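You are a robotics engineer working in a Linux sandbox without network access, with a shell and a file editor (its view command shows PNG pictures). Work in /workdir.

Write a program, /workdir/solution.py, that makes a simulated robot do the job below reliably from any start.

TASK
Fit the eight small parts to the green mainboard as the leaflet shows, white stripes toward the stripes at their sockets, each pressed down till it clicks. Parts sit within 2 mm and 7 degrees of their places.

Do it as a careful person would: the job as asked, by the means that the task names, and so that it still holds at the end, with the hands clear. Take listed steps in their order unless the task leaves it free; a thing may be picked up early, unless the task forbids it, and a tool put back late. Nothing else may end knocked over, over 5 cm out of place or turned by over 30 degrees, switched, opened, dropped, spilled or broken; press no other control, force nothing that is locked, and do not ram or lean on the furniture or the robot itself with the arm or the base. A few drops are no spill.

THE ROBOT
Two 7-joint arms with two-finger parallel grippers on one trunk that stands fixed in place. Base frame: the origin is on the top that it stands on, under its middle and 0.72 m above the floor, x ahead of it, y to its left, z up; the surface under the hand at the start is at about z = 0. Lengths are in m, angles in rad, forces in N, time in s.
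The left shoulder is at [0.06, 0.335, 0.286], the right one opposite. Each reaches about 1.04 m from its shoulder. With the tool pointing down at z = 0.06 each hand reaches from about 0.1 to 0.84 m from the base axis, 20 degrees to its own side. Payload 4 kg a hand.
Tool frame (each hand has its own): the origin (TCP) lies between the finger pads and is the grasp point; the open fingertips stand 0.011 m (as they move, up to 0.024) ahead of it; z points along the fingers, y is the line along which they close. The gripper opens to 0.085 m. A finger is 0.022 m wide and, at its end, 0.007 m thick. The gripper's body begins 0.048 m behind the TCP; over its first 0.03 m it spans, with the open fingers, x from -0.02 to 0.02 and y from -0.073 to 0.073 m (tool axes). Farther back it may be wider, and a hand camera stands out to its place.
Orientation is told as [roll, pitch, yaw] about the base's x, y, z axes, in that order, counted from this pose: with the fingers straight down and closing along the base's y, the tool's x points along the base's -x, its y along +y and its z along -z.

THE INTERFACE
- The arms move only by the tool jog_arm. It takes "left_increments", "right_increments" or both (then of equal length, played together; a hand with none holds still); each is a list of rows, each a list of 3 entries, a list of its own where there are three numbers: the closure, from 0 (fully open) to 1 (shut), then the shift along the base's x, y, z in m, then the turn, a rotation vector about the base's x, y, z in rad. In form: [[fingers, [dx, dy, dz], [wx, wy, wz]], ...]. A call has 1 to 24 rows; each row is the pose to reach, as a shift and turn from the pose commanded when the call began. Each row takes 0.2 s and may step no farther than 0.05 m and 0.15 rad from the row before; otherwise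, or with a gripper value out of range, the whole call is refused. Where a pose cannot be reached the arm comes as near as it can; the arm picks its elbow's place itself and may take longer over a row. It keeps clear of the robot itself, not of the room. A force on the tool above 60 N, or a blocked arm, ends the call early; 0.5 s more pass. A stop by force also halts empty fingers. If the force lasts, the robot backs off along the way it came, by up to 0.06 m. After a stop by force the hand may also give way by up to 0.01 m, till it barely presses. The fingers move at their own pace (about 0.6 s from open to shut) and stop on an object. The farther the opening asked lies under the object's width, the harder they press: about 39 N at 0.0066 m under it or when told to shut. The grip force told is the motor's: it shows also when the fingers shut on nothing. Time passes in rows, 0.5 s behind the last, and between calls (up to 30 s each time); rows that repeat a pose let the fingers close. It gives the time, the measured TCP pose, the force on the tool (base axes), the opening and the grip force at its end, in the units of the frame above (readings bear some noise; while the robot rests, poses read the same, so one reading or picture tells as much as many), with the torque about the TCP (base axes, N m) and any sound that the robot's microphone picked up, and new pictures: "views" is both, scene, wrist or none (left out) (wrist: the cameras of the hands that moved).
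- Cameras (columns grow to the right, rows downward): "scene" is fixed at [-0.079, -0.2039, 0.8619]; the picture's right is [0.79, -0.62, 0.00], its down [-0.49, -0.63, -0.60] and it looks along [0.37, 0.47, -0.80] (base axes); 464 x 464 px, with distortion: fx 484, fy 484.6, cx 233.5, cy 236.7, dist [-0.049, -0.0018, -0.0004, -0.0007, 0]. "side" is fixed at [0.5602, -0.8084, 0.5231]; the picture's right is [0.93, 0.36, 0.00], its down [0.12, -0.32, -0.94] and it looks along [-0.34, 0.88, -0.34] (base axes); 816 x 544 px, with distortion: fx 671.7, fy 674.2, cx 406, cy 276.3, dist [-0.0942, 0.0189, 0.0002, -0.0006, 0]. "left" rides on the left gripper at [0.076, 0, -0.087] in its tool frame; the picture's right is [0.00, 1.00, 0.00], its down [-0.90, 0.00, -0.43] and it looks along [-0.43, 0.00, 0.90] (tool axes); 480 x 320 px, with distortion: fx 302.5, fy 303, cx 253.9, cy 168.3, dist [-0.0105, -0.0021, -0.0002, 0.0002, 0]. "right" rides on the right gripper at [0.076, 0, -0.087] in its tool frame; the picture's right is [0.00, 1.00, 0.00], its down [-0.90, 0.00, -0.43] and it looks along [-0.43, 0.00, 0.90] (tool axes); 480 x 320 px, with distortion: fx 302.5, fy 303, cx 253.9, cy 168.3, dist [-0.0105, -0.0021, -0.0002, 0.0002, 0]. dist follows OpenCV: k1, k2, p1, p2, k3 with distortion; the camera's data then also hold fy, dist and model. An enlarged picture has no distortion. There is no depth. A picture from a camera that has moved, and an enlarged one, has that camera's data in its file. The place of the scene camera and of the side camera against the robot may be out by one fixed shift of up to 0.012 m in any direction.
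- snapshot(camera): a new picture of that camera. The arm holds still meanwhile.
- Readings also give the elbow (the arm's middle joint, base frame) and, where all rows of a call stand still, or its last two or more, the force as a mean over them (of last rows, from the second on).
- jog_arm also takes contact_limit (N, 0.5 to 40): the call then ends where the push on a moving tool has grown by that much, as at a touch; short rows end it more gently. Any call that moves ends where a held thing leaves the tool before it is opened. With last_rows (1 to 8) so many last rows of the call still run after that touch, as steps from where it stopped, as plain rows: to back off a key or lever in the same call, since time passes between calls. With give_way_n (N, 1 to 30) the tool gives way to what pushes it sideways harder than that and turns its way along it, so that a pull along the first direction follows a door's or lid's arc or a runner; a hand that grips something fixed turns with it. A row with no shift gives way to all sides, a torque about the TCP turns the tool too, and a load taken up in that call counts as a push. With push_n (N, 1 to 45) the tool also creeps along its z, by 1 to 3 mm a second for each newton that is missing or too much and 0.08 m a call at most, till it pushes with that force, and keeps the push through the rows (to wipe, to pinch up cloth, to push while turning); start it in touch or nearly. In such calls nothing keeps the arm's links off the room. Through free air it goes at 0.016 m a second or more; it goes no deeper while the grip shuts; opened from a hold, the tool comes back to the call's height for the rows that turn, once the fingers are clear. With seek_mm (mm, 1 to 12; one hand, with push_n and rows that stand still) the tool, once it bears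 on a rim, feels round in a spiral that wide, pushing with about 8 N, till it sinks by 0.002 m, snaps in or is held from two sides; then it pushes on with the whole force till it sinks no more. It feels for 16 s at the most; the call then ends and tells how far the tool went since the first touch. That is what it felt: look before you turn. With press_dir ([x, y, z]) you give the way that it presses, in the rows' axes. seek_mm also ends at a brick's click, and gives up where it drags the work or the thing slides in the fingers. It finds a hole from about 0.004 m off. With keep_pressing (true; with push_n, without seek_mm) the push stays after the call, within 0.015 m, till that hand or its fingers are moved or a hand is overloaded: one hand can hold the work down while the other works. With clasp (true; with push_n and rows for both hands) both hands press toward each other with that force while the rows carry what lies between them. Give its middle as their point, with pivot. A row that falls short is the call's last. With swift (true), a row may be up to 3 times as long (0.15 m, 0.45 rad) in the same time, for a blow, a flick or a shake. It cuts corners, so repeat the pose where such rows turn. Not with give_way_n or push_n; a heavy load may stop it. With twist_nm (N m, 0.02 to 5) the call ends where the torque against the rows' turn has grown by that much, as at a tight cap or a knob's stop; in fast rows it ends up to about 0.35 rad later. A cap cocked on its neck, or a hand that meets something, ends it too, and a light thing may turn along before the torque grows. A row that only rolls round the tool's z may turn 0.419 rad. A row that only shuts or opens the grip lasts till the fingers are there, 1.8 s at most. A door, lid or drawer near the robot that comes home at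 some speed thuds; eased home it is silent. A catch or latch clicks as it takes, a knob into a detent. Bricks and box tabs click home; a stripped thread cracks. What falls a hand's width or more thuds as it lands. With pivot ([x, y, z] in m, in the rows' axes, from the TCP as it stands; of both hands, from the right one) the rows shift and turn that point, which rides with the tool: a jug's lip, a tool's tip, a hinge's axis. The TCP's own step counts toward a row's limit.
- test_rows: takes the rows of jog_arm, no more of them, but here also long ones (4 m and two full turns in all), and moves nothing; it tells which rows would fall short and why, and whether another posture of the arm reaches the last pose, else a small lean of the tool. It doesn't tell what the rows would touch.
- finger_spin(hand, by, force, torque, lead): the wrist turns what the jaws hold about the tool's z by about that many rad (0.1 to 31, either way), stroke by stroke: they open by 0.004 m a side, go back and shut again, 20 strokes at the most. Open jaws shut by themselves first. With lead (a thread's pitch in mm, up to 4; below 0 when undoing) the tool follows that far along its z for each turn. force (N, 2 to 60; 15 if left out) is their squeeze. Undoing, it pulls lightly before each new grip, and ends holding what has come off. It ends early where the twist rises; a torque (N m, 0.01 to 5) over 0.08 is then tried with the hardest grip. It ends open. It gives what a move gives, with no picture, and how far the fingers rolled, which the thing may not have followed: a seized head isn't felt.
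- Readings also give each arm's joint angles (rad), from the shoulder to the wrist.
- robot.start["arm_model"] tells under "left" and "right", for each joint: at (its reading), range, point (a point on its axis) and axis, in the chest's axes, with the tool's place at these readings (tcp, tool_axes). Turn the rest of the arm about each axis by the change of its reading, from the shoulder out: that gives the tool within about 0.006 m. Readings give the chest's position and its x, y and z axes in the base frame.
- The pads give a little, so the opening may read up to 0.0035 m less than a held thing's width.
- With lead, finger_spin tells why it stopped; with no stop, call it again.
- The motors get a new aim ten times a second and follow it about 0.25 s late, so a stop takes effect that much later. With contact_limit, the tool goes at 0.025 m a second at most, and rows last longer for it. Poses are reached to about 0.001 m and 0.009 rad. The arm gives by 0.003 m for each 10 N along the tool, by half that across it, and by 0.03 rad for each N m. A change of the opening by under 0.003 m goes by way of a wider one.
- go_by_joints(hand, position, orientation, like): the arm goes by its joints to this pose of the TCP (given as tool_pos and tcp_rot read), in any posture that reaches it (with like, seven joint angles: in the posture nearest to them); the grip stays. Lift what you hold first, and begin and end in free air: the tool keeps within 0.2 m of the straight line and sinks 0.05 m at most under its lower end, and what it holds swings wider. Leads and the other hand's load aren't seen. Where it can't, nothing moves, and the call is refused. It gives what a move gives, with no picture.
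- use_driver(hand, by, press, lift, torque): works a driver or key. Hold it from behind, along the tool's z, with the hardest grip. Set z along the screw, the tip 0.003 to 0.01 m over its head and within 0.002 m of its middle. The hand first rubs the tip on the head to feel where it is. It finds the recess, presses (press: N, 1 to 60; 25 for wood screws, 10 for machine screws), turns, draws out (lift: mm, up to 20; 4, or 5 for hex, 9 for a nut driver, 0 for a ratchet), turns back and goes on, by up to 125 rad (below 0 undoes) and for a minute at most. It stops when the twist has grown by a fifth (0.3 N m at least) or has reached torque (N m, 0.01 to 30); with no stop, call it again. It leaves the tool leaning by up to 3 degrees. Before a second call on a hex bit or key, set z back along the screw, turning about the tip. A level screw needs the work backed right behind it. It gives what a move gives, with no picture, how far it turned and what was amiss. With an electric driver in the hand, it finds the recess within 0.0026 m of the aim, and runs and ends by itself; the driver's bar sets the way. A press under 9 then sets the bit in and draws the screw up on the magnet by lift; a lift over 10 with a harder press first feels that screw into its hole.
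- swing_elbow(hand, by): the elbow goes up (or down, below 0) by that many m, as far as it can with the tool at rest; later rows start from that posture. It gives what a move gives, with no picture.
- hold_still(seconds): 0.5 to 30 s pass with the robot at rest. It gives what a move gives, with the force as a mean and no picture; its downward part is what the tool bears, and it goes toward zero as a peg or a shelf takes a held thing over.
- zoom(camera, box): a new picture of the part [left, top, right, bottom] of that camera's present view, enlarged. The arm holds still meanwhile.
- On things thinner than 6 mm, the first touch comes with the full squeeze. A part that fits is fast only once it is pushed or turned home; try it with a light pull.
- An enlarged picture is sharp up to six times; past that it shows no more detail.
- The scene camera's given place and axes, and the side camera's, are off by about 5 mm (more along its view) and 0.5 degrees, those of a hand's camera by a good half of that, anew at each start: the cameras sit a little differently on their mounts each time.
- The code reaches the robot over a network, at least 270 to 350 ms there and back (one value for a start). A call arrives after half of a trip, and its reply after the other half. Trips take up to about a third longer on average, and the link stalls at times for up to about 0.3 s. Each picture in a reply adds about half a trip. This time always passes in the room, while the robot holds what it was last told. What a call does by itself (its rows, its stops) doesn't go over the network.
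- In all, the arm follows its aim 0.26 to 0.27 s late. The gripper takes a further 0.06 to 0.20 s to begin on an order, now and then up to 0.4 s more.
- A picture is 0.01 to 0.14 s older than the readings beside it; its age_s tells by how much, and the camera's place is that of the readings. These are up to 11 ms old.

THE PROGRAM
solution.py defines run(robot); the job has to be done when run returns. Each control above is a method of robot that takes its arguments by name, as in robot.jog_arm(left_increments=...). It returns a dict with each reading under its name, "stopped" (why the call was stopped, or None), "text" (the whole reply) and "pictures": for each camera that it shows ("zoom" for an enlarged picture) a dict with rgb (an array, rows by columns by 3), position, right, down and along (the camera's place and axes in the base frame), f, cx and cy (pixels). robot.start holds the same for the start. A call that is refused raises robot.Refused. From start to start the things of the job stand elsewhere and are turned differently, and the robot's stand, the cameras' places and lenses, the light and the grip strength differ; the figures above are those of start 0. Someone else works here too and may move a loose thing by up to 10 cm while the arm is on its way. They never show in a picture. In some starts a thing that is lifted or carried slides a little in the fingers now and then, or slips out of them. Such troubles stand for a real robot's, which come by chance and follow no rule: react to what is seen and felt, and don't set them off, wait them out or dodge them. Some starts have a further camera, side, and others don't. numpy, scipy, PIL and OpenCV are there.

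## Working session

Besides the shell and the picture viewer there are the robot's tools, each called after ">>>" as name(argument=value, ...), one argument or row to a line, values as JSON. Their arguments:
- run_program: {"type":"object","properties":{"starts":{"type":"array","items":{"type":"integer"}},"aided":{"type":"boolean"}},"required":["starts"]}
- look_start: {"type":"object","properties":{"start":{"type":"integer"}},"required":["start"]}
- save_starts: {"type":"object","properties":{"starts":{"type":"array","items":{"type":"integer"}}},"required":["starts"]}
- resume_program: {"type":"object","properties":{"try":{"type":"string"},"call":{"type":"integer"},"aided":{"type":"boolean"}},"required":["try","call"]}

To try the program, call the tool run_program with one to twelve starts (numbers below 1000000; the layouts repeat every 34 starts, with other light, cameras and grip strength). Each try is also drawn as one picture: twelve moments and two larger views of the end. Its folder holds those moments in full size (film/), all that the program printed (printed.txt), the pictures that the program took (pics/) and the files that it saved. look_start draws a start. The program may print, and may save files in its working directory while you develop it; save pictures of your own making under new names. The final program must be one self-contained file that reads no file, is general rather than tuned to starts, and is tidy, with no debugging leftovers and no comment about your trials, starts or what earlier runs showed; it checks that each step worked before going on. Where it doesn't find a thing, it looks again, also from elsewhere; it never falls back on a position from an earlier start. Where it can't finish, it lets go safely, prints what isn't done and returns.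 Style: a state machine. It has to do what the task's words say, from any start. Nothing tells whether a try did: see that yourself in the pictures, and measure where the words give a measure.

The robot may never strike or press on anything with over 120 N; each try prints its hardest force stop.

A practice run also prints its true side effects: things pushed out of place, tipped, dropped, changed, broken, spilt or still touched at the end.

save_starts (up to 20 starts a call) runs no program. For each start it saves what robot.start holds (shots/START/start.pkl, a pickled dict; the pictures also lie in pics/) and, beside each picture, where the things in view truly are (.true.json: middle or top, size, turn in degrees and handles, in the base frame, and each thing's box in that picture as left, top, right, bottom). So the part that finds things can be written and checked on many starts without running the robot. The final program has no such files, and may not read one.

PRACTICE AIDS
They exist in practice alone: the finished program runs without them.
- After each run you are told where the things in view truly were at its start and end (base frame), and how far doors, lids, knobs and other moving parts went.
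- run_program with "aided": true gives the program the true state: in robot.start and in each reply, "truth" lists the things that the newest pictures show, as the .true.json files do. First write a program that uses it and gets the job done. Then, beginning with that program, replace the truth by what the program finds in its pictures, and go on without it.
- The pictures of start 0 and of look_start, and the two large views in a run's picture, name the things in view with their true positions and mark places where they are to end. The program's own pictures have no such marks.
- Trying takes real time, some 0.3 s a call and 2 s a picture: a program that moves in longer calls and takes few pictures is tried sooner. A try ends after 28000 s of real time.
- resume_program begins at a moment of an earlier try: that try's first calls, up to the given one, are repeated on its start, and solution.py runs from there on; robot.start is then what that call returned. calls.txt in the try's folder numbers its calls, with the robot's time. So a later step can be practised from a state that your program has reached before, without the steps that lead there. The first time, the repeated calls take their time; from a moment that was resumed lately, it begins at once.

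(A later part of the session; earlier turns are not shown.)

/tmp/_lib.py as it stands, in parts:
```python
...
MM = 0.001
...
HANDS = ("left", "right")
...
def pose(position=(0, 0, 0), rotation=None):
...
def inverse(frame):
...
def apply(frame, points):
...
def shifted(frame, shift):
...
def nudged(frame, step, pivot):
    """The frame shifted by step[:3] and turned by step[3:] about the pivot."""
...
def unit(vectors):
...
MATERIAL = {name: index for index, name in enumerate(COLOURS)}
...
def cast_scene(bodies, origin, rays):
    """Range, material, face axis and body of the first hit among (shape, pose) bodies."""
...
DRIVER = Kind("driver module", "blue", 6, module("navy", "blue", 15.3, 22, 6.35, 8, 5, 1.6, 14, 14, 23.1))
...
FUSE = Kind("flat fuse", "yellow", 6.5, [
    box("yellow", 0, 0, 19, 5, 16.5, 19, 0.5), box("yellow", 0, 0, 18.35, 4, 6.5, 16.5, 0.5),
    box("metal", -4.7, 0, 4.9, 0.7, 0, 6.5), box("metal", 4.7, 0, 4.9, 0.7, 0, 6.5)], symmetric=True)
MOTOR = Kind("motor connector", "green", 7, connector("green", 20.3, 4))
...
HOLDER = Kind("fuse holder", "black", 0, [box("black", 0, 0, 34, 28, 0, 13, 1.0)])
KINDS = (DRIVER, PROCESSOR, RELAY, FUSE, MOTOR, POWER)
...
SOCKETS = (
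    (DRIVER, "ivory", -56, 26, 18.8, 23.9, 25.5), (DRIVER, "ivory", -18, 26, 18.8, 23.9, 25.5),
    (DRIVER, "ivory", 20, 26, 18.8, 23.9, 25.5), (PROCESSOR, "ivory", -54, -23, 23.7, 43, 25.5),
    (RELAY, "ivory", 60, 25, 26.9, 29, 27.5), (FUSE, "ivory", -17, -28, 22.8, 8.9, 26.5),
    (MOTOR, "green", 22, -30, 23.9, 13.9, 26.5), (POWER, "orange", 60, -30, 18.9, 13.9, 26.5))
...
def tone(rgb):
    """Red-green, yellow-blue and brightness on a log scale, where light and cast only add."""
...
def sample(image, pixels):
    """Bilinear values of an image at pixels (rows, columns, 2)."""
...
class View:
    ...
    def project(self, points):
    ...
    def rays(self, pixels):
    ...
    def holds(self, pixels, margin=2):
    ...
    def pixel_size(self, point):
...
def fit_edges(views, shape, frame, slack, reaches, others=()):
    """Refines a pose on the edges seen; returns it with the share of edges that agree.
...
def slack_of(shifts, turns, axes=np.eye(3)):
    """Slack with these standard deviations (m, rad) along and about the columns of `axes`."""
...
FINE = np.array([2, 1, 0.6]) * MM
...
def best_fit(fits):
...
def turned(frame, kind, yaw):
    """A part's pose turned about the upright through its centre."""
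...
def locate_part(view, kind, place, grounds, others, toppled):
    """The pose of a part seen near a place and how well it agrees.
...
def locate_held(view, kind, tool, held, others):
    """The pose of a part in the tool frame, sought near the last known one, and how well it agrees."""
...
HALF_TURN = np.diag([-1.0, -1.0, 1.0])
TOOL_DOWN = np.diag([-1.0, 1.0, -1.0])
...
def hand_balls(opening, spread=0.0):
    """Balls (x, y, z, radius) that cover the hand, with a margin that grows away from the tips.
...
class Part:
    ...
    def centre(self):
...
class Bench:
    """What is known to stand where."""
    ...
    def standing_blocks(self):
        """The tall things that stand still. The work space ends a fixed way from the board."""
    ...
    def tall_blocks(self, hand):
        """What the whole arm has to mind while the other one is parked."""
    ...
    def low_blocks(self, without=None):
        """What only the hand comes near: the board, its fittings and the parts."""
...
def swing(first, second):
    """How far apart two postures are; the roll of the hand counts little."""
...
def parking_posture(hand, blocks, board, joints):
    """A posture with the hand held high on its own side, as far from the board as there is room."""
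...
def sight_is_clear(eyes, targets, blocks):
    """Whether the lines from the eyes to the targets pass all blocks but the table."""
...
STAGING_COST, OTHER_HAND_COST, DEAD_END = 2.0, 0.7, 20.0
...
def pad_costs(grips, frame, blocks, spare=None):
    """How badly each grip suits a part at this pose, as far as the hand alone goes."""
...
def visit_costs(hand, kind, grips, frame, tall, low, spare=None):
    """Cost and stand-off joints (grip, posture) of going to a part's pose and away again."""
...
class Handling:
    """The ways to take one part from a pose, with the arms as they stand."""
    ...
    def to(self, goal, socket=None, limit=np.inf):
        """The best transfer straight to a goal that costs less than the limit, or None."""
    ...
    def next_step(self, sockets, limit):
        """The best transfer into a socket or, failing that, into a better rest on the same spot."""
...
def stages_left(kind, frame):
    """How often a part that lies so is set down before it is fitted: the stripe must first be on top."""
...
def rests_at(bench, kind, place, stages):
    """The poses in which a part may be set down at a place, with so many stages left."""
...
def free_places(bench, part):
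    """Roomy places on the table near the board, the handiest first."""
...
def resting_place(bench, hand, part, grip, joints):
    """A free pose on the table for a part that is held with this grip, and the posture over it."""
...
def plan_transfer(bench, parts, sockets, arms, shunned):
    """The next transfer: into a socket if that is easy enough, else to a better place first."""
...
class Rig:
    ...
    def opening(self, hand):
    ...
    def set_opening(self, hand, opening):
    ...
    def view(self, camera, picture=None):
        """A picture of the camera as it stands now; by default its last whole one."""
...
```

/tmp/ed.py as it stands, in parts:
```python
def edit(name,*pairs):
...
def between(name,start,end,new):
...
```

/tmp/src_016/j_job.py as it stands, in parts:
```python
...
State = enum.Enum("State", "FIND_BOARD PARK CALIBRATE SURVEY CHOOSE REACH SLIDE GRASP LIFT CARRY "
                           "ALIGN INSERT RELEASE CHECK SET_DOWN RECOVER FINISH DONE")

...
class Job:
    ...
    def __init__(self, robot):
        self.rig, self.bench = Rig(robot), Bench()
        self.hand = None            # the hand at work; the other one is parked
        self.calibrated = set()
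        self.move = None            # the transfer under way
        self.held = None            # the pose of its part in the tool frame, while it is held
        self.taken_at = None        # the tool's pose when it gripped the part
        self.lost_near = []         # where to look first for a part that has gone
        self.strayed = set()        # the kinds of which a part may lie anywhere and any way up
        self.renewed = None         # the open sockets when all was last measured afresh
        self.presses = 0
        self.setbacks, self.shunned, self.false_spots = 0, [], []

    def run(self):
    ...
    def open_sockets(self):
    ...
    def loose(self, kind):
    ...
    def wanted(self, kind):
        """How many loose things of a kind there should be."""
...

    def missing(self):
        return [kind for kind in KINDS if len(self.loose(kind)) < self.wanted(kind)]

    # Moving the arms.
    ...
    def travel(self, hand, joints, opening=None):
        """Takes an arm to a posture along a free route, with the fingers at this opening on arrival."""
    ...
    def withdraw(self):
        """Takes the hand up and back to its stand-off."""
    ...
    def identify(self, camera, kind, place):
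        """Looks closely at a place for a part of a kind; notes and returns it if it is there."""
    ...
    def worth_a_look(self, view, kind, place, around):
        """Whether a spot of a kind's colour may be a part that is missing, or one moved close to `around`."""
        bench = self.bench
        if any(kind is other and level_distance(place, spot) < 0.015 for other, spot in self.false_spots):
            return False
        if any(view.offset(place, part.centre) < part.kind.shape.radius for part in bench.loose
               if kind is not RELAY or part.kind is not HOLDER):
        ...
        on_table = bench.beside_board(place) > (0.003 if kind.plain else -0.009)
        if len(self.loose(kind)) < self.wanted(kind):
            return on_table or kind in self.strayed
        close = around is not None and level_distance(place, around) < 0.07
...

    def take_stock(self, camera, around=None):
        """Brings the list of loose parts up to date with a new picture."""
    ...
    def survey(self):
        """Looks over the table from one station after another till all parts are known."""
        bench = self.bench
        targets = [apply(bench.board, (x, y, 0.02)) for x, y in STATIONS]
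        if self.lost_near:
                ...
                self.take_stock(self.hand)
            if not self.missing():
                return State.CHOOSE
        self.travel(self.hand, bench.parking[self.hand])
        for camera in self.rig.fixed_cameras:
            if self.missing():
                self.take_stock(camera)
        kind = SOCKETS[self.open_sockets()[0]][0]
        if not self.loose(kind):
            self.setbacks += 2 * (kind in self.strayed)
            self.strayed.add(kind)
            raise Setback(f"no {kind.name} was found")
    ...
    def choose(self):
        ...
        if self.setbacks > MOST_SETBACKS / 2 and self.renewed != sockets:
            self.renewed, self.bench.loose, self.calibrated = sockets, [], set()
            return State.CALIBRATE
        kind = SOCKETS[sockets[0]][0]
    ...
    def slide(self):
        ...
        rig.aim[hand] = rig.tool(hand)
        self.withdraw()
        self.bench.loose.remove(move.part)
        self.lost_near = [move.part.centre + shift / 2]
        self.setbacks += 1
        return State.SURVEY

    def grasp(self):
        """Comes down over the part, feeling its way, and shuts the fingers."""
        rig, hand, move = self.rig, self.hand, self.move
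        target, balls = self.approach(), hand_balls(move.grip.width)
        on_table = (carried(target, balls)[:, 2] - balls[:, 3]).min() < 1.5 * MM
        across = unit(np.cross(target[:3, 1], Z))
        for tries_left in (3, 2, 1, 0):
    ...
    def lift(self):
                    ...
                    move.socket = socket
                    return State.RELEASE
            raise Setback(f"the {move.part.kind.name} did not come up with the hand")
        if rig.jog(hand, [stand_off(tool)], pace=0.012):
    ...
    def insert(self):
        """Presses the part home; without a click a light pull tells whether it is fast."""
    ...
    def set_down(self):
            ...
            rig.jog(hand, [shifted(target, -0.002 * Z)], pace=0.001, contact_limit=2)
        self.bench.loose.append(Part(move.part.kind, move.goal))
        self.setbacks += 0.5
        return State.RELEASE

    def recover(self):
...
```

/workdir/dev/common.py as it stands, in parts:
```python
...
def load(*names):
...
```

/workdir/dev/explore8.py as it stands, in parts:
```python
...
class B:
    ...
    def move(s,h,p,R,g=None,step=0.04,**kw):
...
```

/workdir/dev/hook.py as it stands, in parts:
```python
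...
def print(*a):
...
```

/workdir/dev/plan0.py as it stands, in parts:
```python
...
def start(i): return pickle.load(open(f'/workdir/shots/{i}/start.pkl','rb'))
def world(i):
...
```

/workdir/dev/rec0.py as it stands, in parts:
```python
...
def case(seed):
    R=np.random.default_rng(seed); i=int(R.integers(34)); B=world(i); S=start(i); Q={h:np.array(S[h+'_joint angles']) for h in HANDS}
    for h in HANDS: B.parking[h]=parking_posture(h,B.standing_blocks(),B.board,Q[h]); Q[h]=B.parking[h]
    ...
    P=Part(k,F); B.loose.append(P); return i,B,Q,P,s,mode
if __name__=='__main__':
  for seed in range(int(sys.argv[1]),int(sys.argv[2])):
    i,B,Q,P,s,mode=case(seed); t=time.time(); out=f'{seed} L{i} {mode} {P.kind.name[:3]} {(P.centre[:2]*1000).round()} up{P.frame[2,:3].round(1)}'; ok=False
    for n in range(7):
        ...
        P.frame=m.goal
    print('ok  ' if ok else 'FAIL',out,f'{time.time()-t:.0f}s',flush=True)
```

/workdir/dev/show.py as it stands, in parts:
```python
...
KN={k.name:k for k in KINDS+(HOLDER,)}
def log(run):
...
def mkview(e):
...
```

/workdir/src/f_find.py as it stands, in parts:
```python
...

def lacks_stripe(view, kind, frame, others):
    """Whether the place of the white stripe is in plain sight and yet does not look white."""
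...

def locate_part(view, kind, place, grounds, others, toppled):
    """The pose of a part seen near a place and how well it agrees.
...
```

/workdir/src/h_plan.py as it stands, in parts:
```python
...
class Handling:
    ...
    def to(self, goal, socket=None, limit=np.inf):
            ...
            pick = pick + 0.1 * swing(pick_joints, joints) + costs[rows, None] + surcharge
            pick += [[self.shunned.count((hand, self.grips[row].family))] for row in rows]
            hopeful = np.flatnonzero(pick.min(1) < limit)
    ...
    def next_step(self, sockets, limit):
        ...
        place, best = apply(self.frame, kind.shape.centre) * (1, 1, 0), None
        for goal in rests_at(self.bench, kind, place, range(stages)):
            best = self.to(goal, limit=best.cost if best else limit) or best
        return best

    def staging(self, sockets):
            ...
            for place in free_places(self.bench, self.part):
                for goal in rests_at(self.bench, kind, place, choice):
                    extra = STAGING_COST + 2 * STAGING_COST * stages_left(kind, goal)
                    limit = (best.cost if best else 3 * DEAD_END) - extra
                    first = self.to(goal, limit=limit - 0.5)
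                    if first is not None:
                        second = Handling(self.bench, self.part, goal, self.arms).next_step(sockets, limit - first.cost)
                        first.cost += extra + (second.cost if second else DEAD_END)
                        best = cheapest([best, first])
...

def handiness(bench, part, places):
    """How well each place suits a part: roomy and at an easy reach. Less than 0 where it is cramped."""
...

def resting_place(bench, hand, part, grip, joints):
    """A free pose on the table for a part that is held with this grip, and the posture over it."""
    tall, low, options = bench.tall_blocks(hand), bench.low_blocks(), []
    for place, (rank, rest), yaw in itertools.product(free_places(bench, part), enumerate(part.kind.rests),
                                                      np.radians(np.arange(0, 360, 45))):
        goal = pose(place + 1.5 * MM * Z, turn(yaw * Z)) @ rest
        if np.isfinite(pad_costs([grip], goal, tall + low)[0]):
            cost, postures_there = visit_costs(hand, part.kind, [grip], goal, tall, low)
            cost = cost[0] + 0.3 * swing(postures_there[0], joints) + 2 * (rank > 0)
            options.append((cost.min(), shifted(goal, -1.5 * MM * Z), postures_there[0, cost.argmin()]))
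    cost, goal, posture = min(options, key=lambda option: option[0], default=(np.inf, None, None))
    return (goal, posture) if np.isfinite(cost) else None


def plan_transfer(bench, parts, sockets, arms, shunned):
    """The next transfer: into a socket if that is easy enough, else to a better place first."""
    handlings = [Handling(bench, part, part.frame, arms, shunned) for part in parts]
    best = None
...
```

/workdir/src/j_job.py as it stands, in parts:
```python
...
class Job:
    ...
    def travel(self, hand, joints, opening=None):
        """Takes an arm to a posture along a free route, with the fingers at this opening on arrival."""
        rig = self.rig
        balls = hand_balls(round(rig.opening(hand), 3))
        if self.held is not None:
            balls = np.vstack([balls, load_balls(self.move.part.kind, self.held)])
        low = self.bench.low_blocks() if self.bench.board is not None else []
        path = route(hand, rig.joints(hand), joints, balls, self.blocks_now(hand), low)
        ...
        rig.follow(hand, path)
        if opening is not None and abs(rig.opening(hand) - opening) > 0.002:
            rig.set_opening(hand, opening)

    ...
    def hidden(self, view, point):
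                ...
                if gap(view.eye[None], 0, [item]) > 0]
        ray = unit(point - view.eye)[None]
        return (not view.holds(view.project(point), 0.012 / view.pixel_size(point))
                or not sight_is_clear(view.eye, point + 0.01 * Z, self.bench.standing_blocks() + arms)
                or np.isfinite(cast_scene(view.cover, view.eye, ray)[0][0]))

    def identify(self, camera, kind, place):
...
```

```bash
cd /workdir && export OMP_NUM_THREADS=1 OPENBLAS_NUM_THREADS=1; cat dev/ed.py; python3 - <<'E'
import sys; sys.path.insert(0,'dev')
from ed import *
edit('h', '''        for goal in rests_at(self.bench, kind, place, range(stages)):
            best = self.to(goal, limit=best.cost if best else limit) or best
''','''        for rest in rests_at(self.bench, kind, place, range(stages)):
            best = self.to(leaning(kind, rest, self.frame), limit=best.cost if best else limit) or best
''',
'''                for goal in rests_at(self.bench, kind, place, choice):
                    extra = STAGING_COST + 2 * STAGING_COST * stages_left(kind, goal)
                    limit = (best.cost if best else 3 * DEAD_END) - extra
                    first = self.to(goal, limit=limit - 0.5)
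                    if first is not None:
                        second = Handling(self.bench, self.part, goal, self.arms).next_step(sockets, limit - first.cost)
''','''                for rest in rests_at(self.bench, kind, place, choice):
                    extra = STAGING_COST + 2 * STAGING_COST * stages_left(kind, rest)
                    limit = (best.cost if best else 3 * DEAD_END) - extra
                    first = self.to(leaning(kind, rest, self.frame), limit=limit - 0.5)
                    if first is not None:
                        second = Handling(self.bench, self.part, rest, self.arms).next_step(sockets, limit - first.cost)
''',
'''def handiness(bench''','''def leaning(kind, rest, frame):
    """A resting pose tipped toward the way the part lies at `frame`, but only so far that it falls back."""
    up = rest[:3, :3] @ frame[2, :3]
    toward, corners, middle = unit(up * (1, 1, 0)), apply(rest, kind.shape.corners), apply(rest, kind.middle)
    feet = corners[corners[:, 2] < 0.2 * MM]
    heel = feet[np.argmin(feet @ toward)]
    angle = min(0.55 * math.atan2((middle - heel) @ toward, middle[2]), math.acos(np.clip(up[2], -1, 1)))
    tipped = nudged(rest, np.r_[0, 0, 0, angle * np.cross(toward, Z)], heel)
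    return shifted(tipped, -apply(tipped, kind.shape.corners)[:, 2].min() * Z)


def handiness(bench''')
between('h','def resting_place','def plan_transfer','''def resting_place(bench, hand, part, grip, joints):
    """A free pose on the table for a part that is held with this grip, and the posture over it."""
    kind, tall, low, options = part.kind, bench.tall_blocks(hand), bench.low_blocks(), []
    hanging = pose(rotation=TOOL_DOWN) @ inverse(grip.tool)
    for place in free_places(bench, part):
        for rest in rests_at(bench, kind, place, range(3)):
            goal = shifted(leaning(kind, rest, hanging), 1.5 * MM * Z)
            pad_cost = pad_costs([grip], goal, tall + low)[0]
            if np.isfinite(pad_cost):
                cost, postures_there = visit_costs(hand, kind, [grip], goal, tall, low)
                cost = cost[0] + pad_cost + 0.3 * swing(postures_there[0], joints) + 4 * stages_left(kind, rest)
                options.append((cost.min(), shifted(goal, -1.5 * MM * Z), postures_there[0, cost.argmin()]))
    cost, goal, posture = min(options, key=lambda option: option[0], default=(np.inf, None, None))
    return (goal, posture) if np.isfinite(cost) else None


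''')
E
cat > dev/rec1.py <<'E'
from rec0 import *
def mk(i,k,s,xy,yaw,up,keep=None):
    B=world(i); S=start(i); Q={h:np.array(S[h+'_joint angles']) for h in HANDS}
    for h in HANDS: B.parking[h]=parking_posture(h,B.standing_blocks(),B.board,Q[h]); Q[h]=B.parking[h]
    B.seated=set(range(s)); B.loose=[p for p in B.loose if p.kind is HOLDER or KINDS.index(p.kind)>KINDS.index(k)]
    rest=max(k.rests,key=lambda r:r[2,:3]@up); F=pose((*xy,0))@rest
    F=turned(F,k,np.radians(yaw)-math.atan2(F[1,0],F[0,0])); P=Part(k,F); B.loose.append(P); return B,Q,P,s
def settle(k,F):
    rest=max(k.rests,key=lambda r:r[2,:3]@F[2,:3]); c=apply(F,k.shape.centre)
    R=Rotation.align_vectors([Z],[F[:3,:3]@rest[2,:3]])[0].as_matrix()@F[:3,:3]
    p=c-R@k.shape.centre; p[2]=-(k.shape.corners@R[2]).min(); return pose(p,R)
def solve(B,Q,P,s,out=''):
    t=time.time(); ok=False
    for n in range(7):
        m=plan_transfer(B,[P],[s],{h:(Q[h],0) for h in HANDS},[])
        if m is None: break
        ti=lambda F:round(np.degrees(np.arccos(-(F@m.grip.tool)[2,2])))
        out+=f" {m.hand[0]}{'~' if not m.grip.width else 'F' if m.socket is not None else 'S'+str(stages_left(P.kind,m.goal))}[{ti(P.frame)}/{ti(m.goal)}]={m.cost:.0f}"
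        if m.socket is not None: ok=True; break
        P.frame=settle(P.kind,m.goal)
    print('ok  ' if ok else 'FAIL',out,f'{time.time()-t:.0f}s',flush=True); return m
if __name__=='__main__':
  if len(sys.argv)>1:
    for seed in range(int(sys.argv[1]),int(sys.argv[2])):
        i,B,Q,P,s,mode=case(seed); solve(B,Q,P,s,f'{seed} L{i} {mode} {P.kind.name[:3]} {(P.centre[:2]*1000).round()} up{P.frame[2,:3].round(1)}')
  else:
    solve(*mk(21,DRIVER,2,(.243,-.130),99,(0,.92,-.4)),'55a')
    solve(*mk(21,DRIVER,2,(.2427,-.1468),26,(1,0,0)),'55b')
    solve(*mk(13,MOTOR,6,(.409,.083),135,(0,1,0)),'47a')
    solve(*mk(13,MOTOR,6,(.409,.083),135,(0,-1,0)),'47b')
    solve(*mk(25,FUSE,5,(.151,.347),156,(0,1,0)),'59')
    i,B,Q,P,s,mode=case(1036); solve(B,Q,P,s,'1036')
E
timeout 560 python3 dev/rec1.py
```

```text
def edit(name,*pairs):
    import glob
    p=glob.glob(f'/workdir/src/{name}_*.py')[0] if len(name)==1 else name; s=open(p).read()
    for a,b in zip(pairs[::2],pairs[1::2]):
        assert s.count(a)==1,(name,s.count(a),a[:70]); s=s.replace(a,b)
    open(p,'w').write(s)
def between(name,start,end,new):
    import glob
    p=glob.glob(f'/workdir/src/{name}_*.py')[0]; s=open(p).read()
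    assert s.count(start)==1,(s.count(start),start); i=s.index(start); j=s.index(end,i) if end else len(s)
    open(p,'w').write(s[:i]+new+s[j:])
ok   55a lS0[33/58]=5 lF[0/0]=0 4s
ok   55b lS0[23/54]=5 lF[0/0]=0 4s
ok   47a rS1[0/0]=8 rS0[30/50]=5 rF[10/10]=1 29s
ok   47b lS0[40/39]=5 rF[10/10]=1 7s
ok   59 r~[17/17]=1 r~[17/17]=1 lF[57/30]=5 3s
ok   1036 lS1[7/7]=10 rS0[43/48]=5 rF[0/0]=0 14s
```

```bash
cd /workdir && export OMP_NUM_THREADS=1 OPENBLAS_NUM_THREADS=1; python3 - <<'E'
import sys; sys.path.insert(0,'dev')
from ed import *
between('h','def resting_place','def plan_transfer','''def resting_place(bench, hand, part, grip, joints):
    """A free pose on the table for a part that is held with this grip, and the posture over it."""
    kind, tall, low, options = part.kind, bench.tall_blocks(hand), bench.low_blocks(), []
    hanging = pose(rotation=TOOL_DOWN) @ inverse(grip.tool)
    rests = [rest for place in free_places(bench, part) for rest in rests_at(bench, kind, place, range(3))]
    for rest, tipped in itertools.product(rests, (False, True)):
        goal = shifted(leaning(kind, rest, hanging) if tipped else rest, 1.5 * MM * Z)
        extra = pad_costs([grip], goal, tall + low)[0] + tipped + 4 * stages_left(kind, rest)
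        if np.isfinite(extra):
            cost, postures_there = visit_costs(hand, kind, [grip], goal, tall, low)
            cost = cost[0] + extra + 0.3 * swing(postures_there[0], joints)
            options.append((cost.min(), shifted(goal, -1.5 * MM * Z), postures_there[0, cost.argmin()]))
    cost, goal, posture = min(options, key=lambda option: option[0], default=(np.inf, None, None))
    return (goal, posture) if np.isfinite(cost) else None


''')
between('f','def lacks_stripe','def locate_part','''def stripe_sign(view, kind, frame, others):
    """1 if the white stripe shows where this pose has it, -1 if it does not, 0 if that place is out of sight."""
    if MATERIAL["white"] not in kind.shape.material or unit(view.eye - frame[:3, 3]) @ frame[:3, 2] < 0.5:
        return 0
    index = list(kind.shape.material).index(MATERIAL["white"])
    low, high = kind.shape.low[index], kind.shape.high[index]
    line = apply(frame, low + (np.outer(np.linspace(0.05, 0.95, 40), X) + (0, 0.5, 1)) * (high - low))
    bodies = [(kind.shape, frame)] + list(others) + view.cover
    seen = view.holds(view.project(line))
    for slide in np.array([X + Y, X - Y, Y - X, -X - Y]) @ frame[:3, :3].T * 0.6 * MM:
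        seen &= cast_scene(bodies, view.eye, unit(line + slide - view.eye))[1] == MATERIAL["white"]
    if seen.sum() < 6:
        return 0
    stripe, body = tone(sample(view.rgb, view.project(np.array([line, line + 2.1 * MM * frame[:3, 1]])[:, seen])))
    white = (np.abs(stripe[:, 0]) < 0.35) & (stripe[:, 1] > -0.35)
    if kind.colour == "grey":
        white &= stripe[:, 2] > body[:, 2] + 0.15
    pixels = np.random.default_rng(0).random((1, 200, 2)) * (view.size - 1)
    bare = cast_scene(bodies, view.eye, view.rays(pixels))[3] < 0
    if bare.sum() > 50 and frame[2, 2] > 0.7:
        table = np.median(tone(sample(view.rgb, pixels))[0, bare], axis=0)
        white &= (stripe[:, 1] < table[1] - 0.09) | (stripe[:, 2] > table[2] + 0.2)
    return 1 if white.mean() >= 0.5 else -1


def fit_part(view, kind, guess, slack, reaches, others):
    """Like fit_edges for a part; a pose that lacks its stripe counts half."""
    frame, agreement = fit_edges([view], kind.shape, guess, slack, reaches, others)
    return frame, agreement * (0.5 if stripe_sign(view, kind, frame, others) < 0 else 1)


def seems_reversed(view, kind, frame, others):
    """Whether both the edges and the stripe agree better with the part turned end for end."""
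    slack = slack_of([0.001, 0.002, 0.001], [0.02] * 3, frame[:3, :3])
    own, turned_round = [best_fit(fit_edges([view], kind.shape, frame @ pose(slide * Y, rotation), slack, FINE, others)
                                  for slide in (0, -0.003, 0.003)) for rotation in (None, HALF_TURN)]
    return turned_round[1] > own[1] and (stripe_sign(view, kind, turned_round[0], others)
                                         > stripe_sign(view, kind, own[0], others))


''')
edit('j','''        ray = unit(point - view.eye)[None]
        return (not view.holds(view.project(point), 0.012 / view.pixel_size(point))
                or not sight_is_clear(view.eye, point + 0.01 * Z, self.bench.standing_blocks() + arms)
                or np.isfinite(cast_scene(view.cover, view.eye, ray)[0][0]))
''','''        rays = unit(point + 0.009 * np.array([X, -X, Y, -Y]) @ view.frame[:3, :3].T - view.eye)
        return (not view.holds(view.project(point), 0.012 / view.pixel_size(point))
                or not sight_is_clear(view.eye, point + 0.01 * Z, self.bench.standing_blocks() + arms)
                or np.isfinite(cast_scene(view.cover, view.eye, rays)[0]).any())
''',
'''        rig = self.rig
        balls = hand_balls(round(rig.opening(hand), 3))
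''','''        rig = self.rig
        if opening is not None and opening < rig.opening(hand) - 0.002:
            rig.set_opening(hand, opening)
        balls = hand_balls(round(rig.opening(hand), 3))
''',
'''        if opening is not None and abs(rig.opening(hand) - opening) > 0.002:
''','''        if opening is not None and opening > rig.opening(hand) + 0.002:
''')
E
cat dev/t8.py; grep -n "lacks_stripe" -r src dev
```

```text
from show import *
import re
def bench_of(L):
    B=Bench(); B.board=L['board']; return B
L=log('15.12'); B=bench_of(L)
for n,e in enumerate(L['log']):
    if e.get('kind')=='flat fuse':
        v=mkview(e)
        if e['tag']=='part':
            f,a=locate_part(v,FUSE,e['place'],[0.0,0.006],B.bodies(),True)
        elif e['tag']=='held':
            f,a=locate_held(v,FUSE,e['tool'],e['prior'],B.bodies()); f=e['tool']@f
        else: continue
        print(n,e['tag'],apply(f,FUSE.shape.centre).round(4),np.degrees(np.arccos(f[2,2])).round(),round(a,2))
rows=[]
for d in sorted(glob.glob('/workdir/runs/01[15]_start*')):
    run=str(int(d.split('/')[-1][:3]))+'.'+d.split('start')[-1]
    L=log(run); B=bench_of(L); txt=open(d+'/printed.txt').read()
    for n in map(int,re.findall(r'LIFT t.*\n(?:      .*\n)*    locate_held \S+ #(\d+)',txt)):
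        e=L['log'][n]; k=KN[e['kind']]
        v=mkview(e); F=e['fit']; o=B.bodies()
        f,a=locate_held(v,k,e['tool'],e['prior'],o)
        if not alike(e['tool']@f,F,0.001,0.03): print('changed',run,n,k.name,np.round(apart(e['tool']@f,F),3),round(a,2))
        if k.symmetric: continue
        W=F@pose(rotation=HALF_TURN); W=e['tool']@locate_held(v,k,e['tool'],inverse(e['tool'])@W,o)[0]
        rows.append((seems_reversed(v,k,F,o),seems_reversed(v,k,W,o),run,n,k.name))
print(len(rows),'false',[r for r in rows if r[0]],'missed',[r[2:] for r in rows if not r[1]])
dev/t1.py:18:        F,a=fit_edges([v],kind.shape,f2,slack,FINE,others); print(yaw(f),C(f),'->',round(s,2),yaw(f2),C(f2),'->',yaw(F),C(F),round(a,2),lacks_stripe(v,kind,F,others))
dev/parts1.py:27:            s=lacks_stripe(v,kind,F,others), seems_reversed(v,kind,F,others)
dev/held1.py:12:        print(run,n,e['tag'],kind.name[:6],d.round(1),f'a {a:.2f}','' if kind.symmetric else f'lacks {lacks_stripe(v,kind,F,others)} rev {seems_reversed(v,kind,F,others)}')
```

```bash
cd /workdir && export OMP_NUM_THREADS=1 OPENBLAS_NUM_THREADS=1; cat > dev/t8.py <<'E'
from show import *
import re
def bench_of(L):
    B=Bench(); B.board=L['board']; return B
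rows=[]
for d in sorted(glob.glob('/workdir/runs/01[156]_start*')):
    run=str(int(d.split('/')[-1][:3]))+'.'+d.split('start')[-1]
    L=log(run); B=bench_of(L); txt=open(d+('/full.txt' if os.path.exists(d+'/full.txt') else '/printed.txt')).read()
    for n in map(int,re.findall(r'LIFT t.*\n(?:      .*\n)*    locate_held \S+ #(\d+)',txt)):
        e=L['log'][n]; k=KN[e['kind']]
        v=mkview(e); F=e['fit']; o=B.bodies()
        if k.symmetric: continue
        W=F@pose(rotation=HALF_TURN); W=e['tool']@locate_held(v,k,e['tool'],inverse(e['tool'])@W,o)[0]
        rows.append((seems_reversed(v,k,F,o),seems_reversed(v,k,W,o),run,n,k.name[:3]))
print(len(rows),'false',[r[2:] for r in rows if r[0]],'missed',[r[2:] for r in rows if not r[1]])
E
(timeout 570 python3 dev/t8.py > /tmp/t8.out 2>&1 &) ; cat > dev/t11.py <<'E'
from show import *
run=sys.argv[1]; L=log(run); B=Bench(); B.board=L['board']
for n in map(int,sys.argv[2:]):
    e=L['log'][n]; k=KN[e['kind']]; v=mkview(e); t=time.time()
    F,a=locate_part(v,k,e['place'],e['grounds'],B.bodies(),True)
    print(n,k.name,None if F is None else ((apply(F,k.shape.centre)*1000).round(1),F[2,:3].round(2),round(math.degrees(math.atan2(F[1,0],F[0,0])))),round(a,2),f'{time.time()-t:.0f}s',flush=True)
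E
python3 dev/t11.py 16.55 96 116 118 147 149 153 159 165 170 171 176 177 181; sleep 100; cat /tmp/t8.out
```

```text
96 driver module (array([ 242.7, -146.8,    7.6]), array([ 1.  , -0.  , -0.05]), 26) 0.42 4s
116 driver module (array([ 242.8, -146.9,    7.5]), array([ 1.  ,  0.  , -0.05]), 27) 0.54 6s
118 driver module (array([ 242.8, -146.8,    7.5]), array([ 1.  ,  0.  , -0.05]), 27) 0.53 6s
147 driver module (array([ 242.6, -146.7,    7.5]), array([ 1.  ,  0.  , -0.05]), 27) 0.53 5s
149 driver module (array([ 242.6, -146.7,    7.5]), array([ 1.  ,  0.  , -0.05]), 27) 0.53 5s
153 driver module (array([ 242.9, -146.8,    7.5]), array([ 1.  ,  0.  , -0.05]), 27) 0.53 5s
159 driver module (array([ 242.7, -146.8,    7.5]), array([ 1.  ,  0.  , -0.05]), 27) 0.54 5s
165 driver module (array([ 242.5, -147. ,    7.5]), array([ 1.  ,  0.  , -0.05]), 26) 0.48 6s
170 driver module (array([ 243.8, -149.5,    7.6]), array([-1.  , -0.  , -0.05]), -154) 0.39 4s
171 driver module (array([ 242.5, -146.6,    7.5]), array([ 1.  ,  0.  , -0.05]), 26) 0.5 6s
176 driver module (array([ 244. , -149.6,    7.6]), array([-1.  , -0.  , -0.05]), -154) 0.36 4s
177 driver module (array([ 242.8, -146.7,    7.5]), array([ 1.  ,  0.  , -0.05]), 27) 0.54 5s
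181 driver module (array([ 242.9, -146.4,    7.5]), array([ 1.  ,  0.  , -0.05]), 27) 0.53 5s
```

```bash
cd /workdir && export OMP_NUM_THREADS=1 OPENBLAS_NUM_THREADS=1; cat /tmp/t8.out; python3 - <<'E'
import sys; sys.path.insert(0,'dev')
from ed import *
edit('j','''        self.presses = 0
        self.setbacks, self.shunned, self.false_spots = 0, [], []
''','''        self.surveyed = False       # whether the whole table has been looked over
        self.presses = 0
        self.setbacks, self.shunned, self.false_spots = 0, [], []
''',
'''        """Looks over the table from one station after another till all parts are known."""
        bench = self.bench
''','''        """Looks over the table from one station after another: first for all parts, later for those that are due."""
        bench, kind = self.bench, SOCKETS[self.open_sockets()[0]][0]
        sought, self.surveyed = {kind} if self.surveyed else set(KINDS), True
''',
'''            if not self.missing():
                return State.CHOOSE
        self.travel(self.hand, bench.parking[self.hand])
        for camera in self.rig.fixed_cameras:
            if self.missing():
                self.take_stock(camera)
        kind = SOCKETS[self.open_sockets()[0]][0]
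        if not self.loose(kind):
''','''            if not self.missing(sought):
                return State.CHOOSE
        self.travel(self.hand, bench.parking[self.hand])
        for camera in self.rig.fixed_cameras:
            if self.missing(sought):
                self.take_stock(camera)
        if not self.loose(kind):
''',
'''    def missing(self):
        return [kind for kind in KINDS if len(self.loose(kind)) < self.wanted(kind)]
''','''    def missing(self, kinds):
        return any(len(self.loose(kind)) < self.wanted(kind) for kind in kinds)
''',
'''        if len(self.loose(kind)) < self.wanted(kind):
            return on_table''','''        if self.missing([kind]):
            return on_table''',
'''            self.renewed, self.bench.loose, self.calibrated = sockets, [], set()
''','''            self.renewed, self.bench.loose, self.calibrated, self.surveyed = sockets, [], set(), False
''',
'''        if not self.loose(kind):
            return State.SURVEY
        arms''','''        if not self.loose(kind) or self.lost_near and self.missing([kind]):
            return State.SURVEY
        self.lost_near = []
        arms''',
'''        self.withdraw()
        return State.CHOOSE if self.move.socket is None else State.CHECK
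''','''        self.withdraw()
        return State.REFIND if self.move.socket is None else State.CHECK

    def refind(self):
        """Looks how a part that was set down or slid has come to rest."""
        kind = self.move.part.kind
        place = apply(self.move.goal, kind.shape.centre)
        self.strayed.add(kind)
        self.lost_near, self.setbacks = [place], self.setbacks + 0.5
        self.identify(self.hand, kind, place)
        return State.CHOOSE
''',
'''        self.bench.loose.append(Part(move.part.kind, move.goal))
        self.setbacks += 0.5
        return State.RELEASE
''','''        return State.RELEASE
''',
'''        self.bench.loose.remove(move.part)
        self.lost_near = [move.part.centre + shift / 2]
        self.setbacks += 1
        return State.SURVEY
''','''        self.bench.loose.remove(move.part)
        self.setbacks += 0.5
        return State.REFIND
''',
'''"ALIGN INSERT RELEASE CHECK SET_DOWN RECOVER''','''"ALIGN INSERT RELEASE CHECK SET_DOWN REFIND RECOVER''')
edit('h','pick += [[self.shunned.count(','pick += [[1.5 * self.shunned.count(')
E
grep -n "strayed" src/j_job.py
```

```text
28:        self.strayed = set()        # the kinds of which a part may lie anywhere and any way up
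129:        bench, strayed = self.bench, kind in self.strayed
132:                                       toppled=strayed or not kind.plain)
135:                not strayed and bench.beside_board(part.centre) < 0.4 * kind.shape.size.min()):
156:            return on_table or kind in self.strayed
298:            self.setbacks += 2 * (kind in self.strayed)
299:            self.strayed.add(kind)
482:        self.strayed.add(kind)
497:        self.setbacks, self.shunned, self.strayed = 0, [], set()
514:            self.strayed.add(move.part.kind)
```

```bash
cd /workdir; cat /tmp/t8.out; pgrep -fa "dev/t8" ; grep -n "refind\|REFIND\|surveyed\|def missing\|lost_near" src/j_job.py; grep -n "shunned.count" src/h_plan.py; awk 'length>120{print FILENAME": "FNR}' src/*.py
```

```text
178 false [('15.19', 53, 'rel')] missed [('11.1', 34, 'dri'), ('11.1', 39, 'dri'), ('11.1', 64, 'mot'), ('11.16', 34, 'dri'), ('11.16', 44, 'dri'), ('11.16', 55, 'pro'), ('11.18', 29, 'dri'), ('11.18', 37, 'dri'), ('11.18', 64, 'pro'), ('11.18', 71, 'rel'), ('11.18', 90, 'pow'), ('11.2', 31, 'dri'), ('11.2', 36, 'pro'), ('11.23', 22, 'dri'), ('11.23', 55, 'dri'), ('11.23', 60, 'dri'), ('11.23', 74, 'pro'), ('11.28', 22, 'dri'), ('11.28', 37, 'pro'), ('11.33', 28, 'dri'), ('11.33', 33, 'dri'), ('11.5', 23, 'dri'), ('11.5', 64, 'pow'), ('15.12', 58, 'mot'), ('15.19', 25, 'dri'), ('15.19', 34, 'dri'), ('15.19', 39, 'dri'), ('15.19', 46, 'pro'), ('15.19', 53, 'rel'), ('15.19', 74, 'mot'), ('15.20', 25, 'dri'), ('15.20', 30, 'dri'), ('15.20', 40, 'dri'), ('15.20', 60, 'mot'), ('15.24', 40, 'dri'), ('15.24', 46, 'pro'), ('15.24', 66, 'pow'), ('15.3', 21, 'dri'), ('15.3', 34, 'dri'), ('15.31', 26, 'dri'), ('15.31', 31, 'dri'), ('15.31', 37, 'dri'), ('15.31', 42, 'pro'), ('16.40', 27, 'dri'), ('16.40', 41, 'dri'),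 ('16.40', 51, 'rel'), ('16.41', 39, 'dri'), ('16.42', 28, 'dri'), ('16.42', 44, 'pro'), ('16.44', 27, 'dri'), ('16.44', 37, 'dri'), ('16.44', 65, 'mot'), ('16.45', 37, 'pro'), ('16.47', 36, 'pro'), ('16.47', 55, 'mot'), ('16.48', 26, 'dri'), ('16.48', 42, 'pro'), ('16.51', 29, 'dri'), ('16.51', 34, 'dri'), ('16.51', 104, 'dri'), ('16.55', 33, 'dri'), ('16.59', 26, 'dri'), ('16.59', 32, 'dri'), ('16.60', 39, 'dri'), ('16.60', 48, 'dri'), ('16.60', 53, 'pro'), ('16.60', 58, 'rel')]
10:                           "ALIGN INSERT RELEASE CHECK SET_DOWN REFIND RECOVER FINISH DONE")
27:        self.lost_near = []         # where to look first for a part that has gone
30:        self.surveyed = False       # whether the whole table has been looked over
66:    def missing(self, kinds):
281:        sought, self.surveyed = {kind} if self.surveyed else set(KINDS), True
283:        if self.lost_near:
284:            targets = self.lost_near + sorted(targets, key=lambda target: level_distance(target, self.lost_near[0]))
285:        self.false_spots, self.lost_near = [], []
309:            self.renewed, self.bench.loose, self.calibrated, self.surveyed = sockets, [], set(), False
312:        if not self.loose(kind) or self.lost_near and self.missing([kind]):
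314:        self.lost_near = []
320:            self.lost_near = [self.loose(kind)[0].centre]
337:            self.lost_near = [planned.centre]
369:        return State.REFIND
476:        return State.REFIND if self.move.socket is None else State.CHECK
478:    def refind(self):
483:        self.lost_near, self.setbacks = [place], self.setbacks + 0.5
495:            self.lost_near = [place]
523:            self.lost_near = [ends.mean(0), *ends] if level_distance(*ends) > 0.1 else [ends[0]]
370:            pick += [[1.5 * self.shunned.count((hand, self.grips[row].family))] for row in rows]
```

```bash
cd /workdir && export OMP_NUM_THREADS=1 OPENBLAS_NUM_THREADS=1; cat > dev/t8.py <<'E'
from show import *
import re
def feats(view,kind,frame,others):
    slack = slack_of([0.001, 0.002, 0.001], [0.02] * 3, frame[:3, :3])
    own, tr = [best_fit(fit_edges([view], kind.shape, frame @ pose(slide * Y, rotation), slack, FINE, others) for slide in (0, -0.003, 0.003)) for rotation in (None, HALF_TURN)]
    return round(tr[1]/own[1],2), stripe_sign(view,kind,own[0],others), stripe_sign(view,kind,tr[0],others), stripe_sign(view,kind,frame,others)
rows=[]
for d in sorted(glob.glob('/workdir/runs/01[156]_start*'))[int(sys.argv[1])::2]:
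    run=str(int(d.split('/')[-1][:3]))+'.'+d.split('start')[-1]
    L=log(run); B=Bench(); B.board=L['board']; txt=open(d+('/full.txt' if os.path.exists(d+'/full.txt') else '/printed.txt')).read()
    for n in map(int,re.findall(r'LIFT t.*\n(?:      .*\n)*    locate_held \S+ #(\d+)',txt)):
        e=L['log'][n]; k=KN[e['kind']]
        v=mkview(e); F=e['fit']; o=B.bodies()
        if k.symmetric: continue
        W=F@pose(rotation=HALF_TURN); W=e['tool']@locate_held(v,k,e['tool'],inverse(e['tool'])@W,o)[0]
        rows.append((run,n,k.name[:3],feats(v,k,F,o),feats(v,k,W,o)))
pickle.dump(rows,open(f'/tmp/rev{sys.argv[1]}.pkl','wb'))
E
timeout 500 python3 dev/t8.py 0 & timeout 500 python3 dev/t8.py 1; wait; python3 - <<'E'
import pickle,collections
R=pickle.load(open('/tmp/rev0.pkl','rb'))+pickle.load(open('/tmp/rev1.pkl','rb'))
print('true poses with ratio>0.98 or bad stripe'); 
for r in R:
    if r[3][0]>0.98 or r[3][1]<0 or r[3][2]>0: print(r)
print(collections.Counter((r[4][1],r[4][2]) for r in R))
import numpy as np
for key in set((r[4][1],r[4][2]) for r in R): print(key, np.percentile([r[4][0] for r in R if (r[4][1],r[4][2])==key],[0,10,50,90]).round(2))
E
```

```text
true poses with ratio>0.98 or bad stripe
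('11.1', 29, 'dri', (np.float64(0.72), 1, 1, 1), (np.float64(1.39), -1, 1, -1))
('11.1', 34, 'dri', (np.float64(0.87), 1, 1, 1), (np.float64(1.14), 1, 1, -1))
('11.1', 64, 'mot', (np.float64(0.49), 1, 1, 1), (np.float64(1.54), 1, 1, 1))
('11.18', 29, 'dri', (np.float64(0.75), 1, 1, 1), (np.float64(1.34), 1, 1, -1))
('11.18', 37, 'dri', (np.float64(0.74), 1, 1, 1), (np.float64(1.25), 1, 1, -1))
('11.18', 71, 'rel', (np.float64(0.53), 1, 1, 1), (np.float64(1.16), 1, 1, 1))
('11.18', 90, 'pow', (np.float64(0.99), 0, 0, 0), (np.float64(0.94), 0, 0, 0))
('11.23', 22, 'dri', (np.float64(1.0), 0, 0, 0), (np.float64(1.0), 0, 0, -1))
('11.23', 60, 'dri', (np.float64(0.82), 1, 1, 1), (np.float64(1.22), 1, 1, -1))
('11.23', 70, 'pro', (np.float64(0.77), 1, 1, 1), (np.float64(1.3), -1, 1, -1))
('11.33', 28, 'dri', (np.float64(0.79), 1, 1, 1), (np.float64(1.27), 1, 1, -1))
('11.33', 33, 'dri', (np.float64(0.74), -1, -1, -1), (np.float64(1.35), -1, -1, -1))
('15.20', 25, 'dri', (np.float64(0.73), 1, 1, 1), (np.float64(1.37), 1, 1, -1))
('15.20', 30, 'dri', (np.float64(0.79), 1, 1, 1), (np.float64(1.27), 1, 1, -1))
('15.20', 40, 'dri', (np.float64(1.0), 0, 0, 0), (np.float64(1.0), 0, 0, 0))
('15.20', 60, 'mot', (np.float64(0.74), 1, 1, 1), (np.float64(1.35), 1, 1, 1))
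('15.3', 21, 'dri', (np.float64(0.8), 1, 1, 1), (np.float64(1.25), 1, 1, -1))
('15.3', 34, 'dri', (np.float64(0.79), 1, 1, 1), (np.float64(1.27), 1, 1, -1))
('16.40', 27, 'dri', (np.float64(0.99), 0, 0, 0), (np.float64(1.01), 0, 0, 0))
('16.40', 41, 'dri', (np.float64(0.95), 0, 1, 0), (np.float64(1.05), 1, 0, 1))
('16.40', 51, 'rel', (np.float64(0.67), 1, 1, 1), (np.float64(1.48), 1, 1, 1))
('16.42', 28, 'dri', (np.float64(0.72), 1, 1, 1), (np.float64(1.36), 1, 1, -1))
('16.45', 37, 'pro', (np.float64(0.73), 1, 1, 1), (np.float64(1.37), 1, 1, 1))
('16.48', 26, 'dri', (np.float64(0.82), 1, 1, 1), (np.float64(1.21), 1, 1, -1))
('16.51', 29, 'dri', (np.float64(0.92), 0, 1, 0), (np.float64(1.09), 1, 0, 1))
('16.51', 34, 'dri', (np.float64(1.08), 0, 0, 0), (np.float64(1.0), 0, 0, 0))
('16.59', 26, 'dri', (np.float64(0.83), 1, 1, 1), (np.float64(1.21), 1, 1, -1))
('11.16', 28, 'dri', (np.float64(0.81), 1, 1, 1), (np.float64(1.23), -1, 1, -1))
('11.16', 34, 'dri', (np.float64(0.93), 1, 1, 1), (np.float64(1.07), 0, 0, 0))
('11.2', 26, 'dri', (np.float64(0.78), 1, 1, 1), (np.float64(1.28), -1, 1, -1))
('11.28', 22, 'dri', (np.float64(0.75), 1, 1, 1), (np.float64(1.35), 1, 1, -1))
('11.28', 37, 'pro', (np.float64(0.72), 1, 1, 1), (np.float64(1.38), 1, 1, 1))
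('11.5', 23, 'dri', (np.float64(0.72), 1, 1, 1), (np.float64(1.4), 1, 1, -1))
('11.5', 64, 'pow', (np.float64(0.85), -1, 0, -1), (np.float64(1.18), 0, -1, -1))
('15.19', 25, 'dri', (np.float64(0.83), 1, 1, 1), (np.float64(1.21), 1, 1, -1))
('15.19', 34, 'dri', (np.float64(0.79), 1, 1, 1), (np.float64(1.26), 1, 1, -1))
('15.19', 39, 'dri', (np.float64(0.99), 0, 0, 0), (np.float64(1.01), 0, 0, -1))
('15.19', 53, 'rel', (np.float64(1.03), -1, 0, -1), (np.float64(0.97), 0, -1, -1))
('15.19', 74, 'mot', (np.float64(0.62), 1, 1, 1), (np.float64(1.61), 1, 1, 1))
('15.31', 26, 'dri', (np.float64(0.77), 1, 1, 1), (np.float64(1.29), 1, 1, -1))
('16.41', 39, 'dri', (np.float64(0.83), 1, 1, 1), (np.float64(1.21), 1, 1, -1))
('16.44', 27, 'dri', (np.float64(0.72), 1, 1, 1), (np.float64(1.37), 1, 1, -1))
('16.44', 37, 'dri', (np.float64(1.07), 0, 0, 0), (np.float64(0.94), 0, 0, 1))
('16.44', 65, 'mot', (np.float64(0.78), 1, 1, 1), (np.float64(1.26), 1, 1, 1))
('16.47', 36, 'pro', (np.float64(0.72), 1, 1, 1), (np.float64(1.4), 1, 1, 1))
('16.49', 29, 'dri', (np.float64(0.75), 1, 1, 1), (np.float64(1.35), -1, 1, -1))
('16.55', 33, 'dri', (np.float64(0.73), 1, 1, 1), (np.float64(1.41), 1, 1, -1))
('16.60', 39, 'dri', (np.float64(0.83), 1, 1, 1), (np.float64(1.22), 1, 1, -1))
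('16.60', 48, 'dri', (np.float64(0.85), 1, 1, 1), (np.float64(1.17), 1, 1, -1))
('16.60', 58, 'rel', (np.float64(0.59), 1, 1, 1), (np.float64(0.79), 1, -1, 1))
Counter({(-1, 1): 104, (1, 1): 32, (0, 0): 28, (0, 1): 4, (-1, 0): 3, (-1, -1): 2, (1, 0): 2, (0, -1): 2, (1, -1): 1})
(0, 1) [1.22 1.29 1.44 1.46]
(-1, -1) [0.77 0.83 1.06 1.29]
(0, 0) [0.94 1.   1.05 1.18]
(-1, 1) [1.09 1.23 1.35 1.68]
(1, 1) [1.14 1.21 1.28 1.41]
(1, -1) [0.79 0.79 0.79 0.79]
(-1, 0) [1.13 1.15 1.23 1.26]
(1, 0) [1.05 1.05 1.07 1.09]
(0, -1) [0.97 0.99 1.08 1.16]
```

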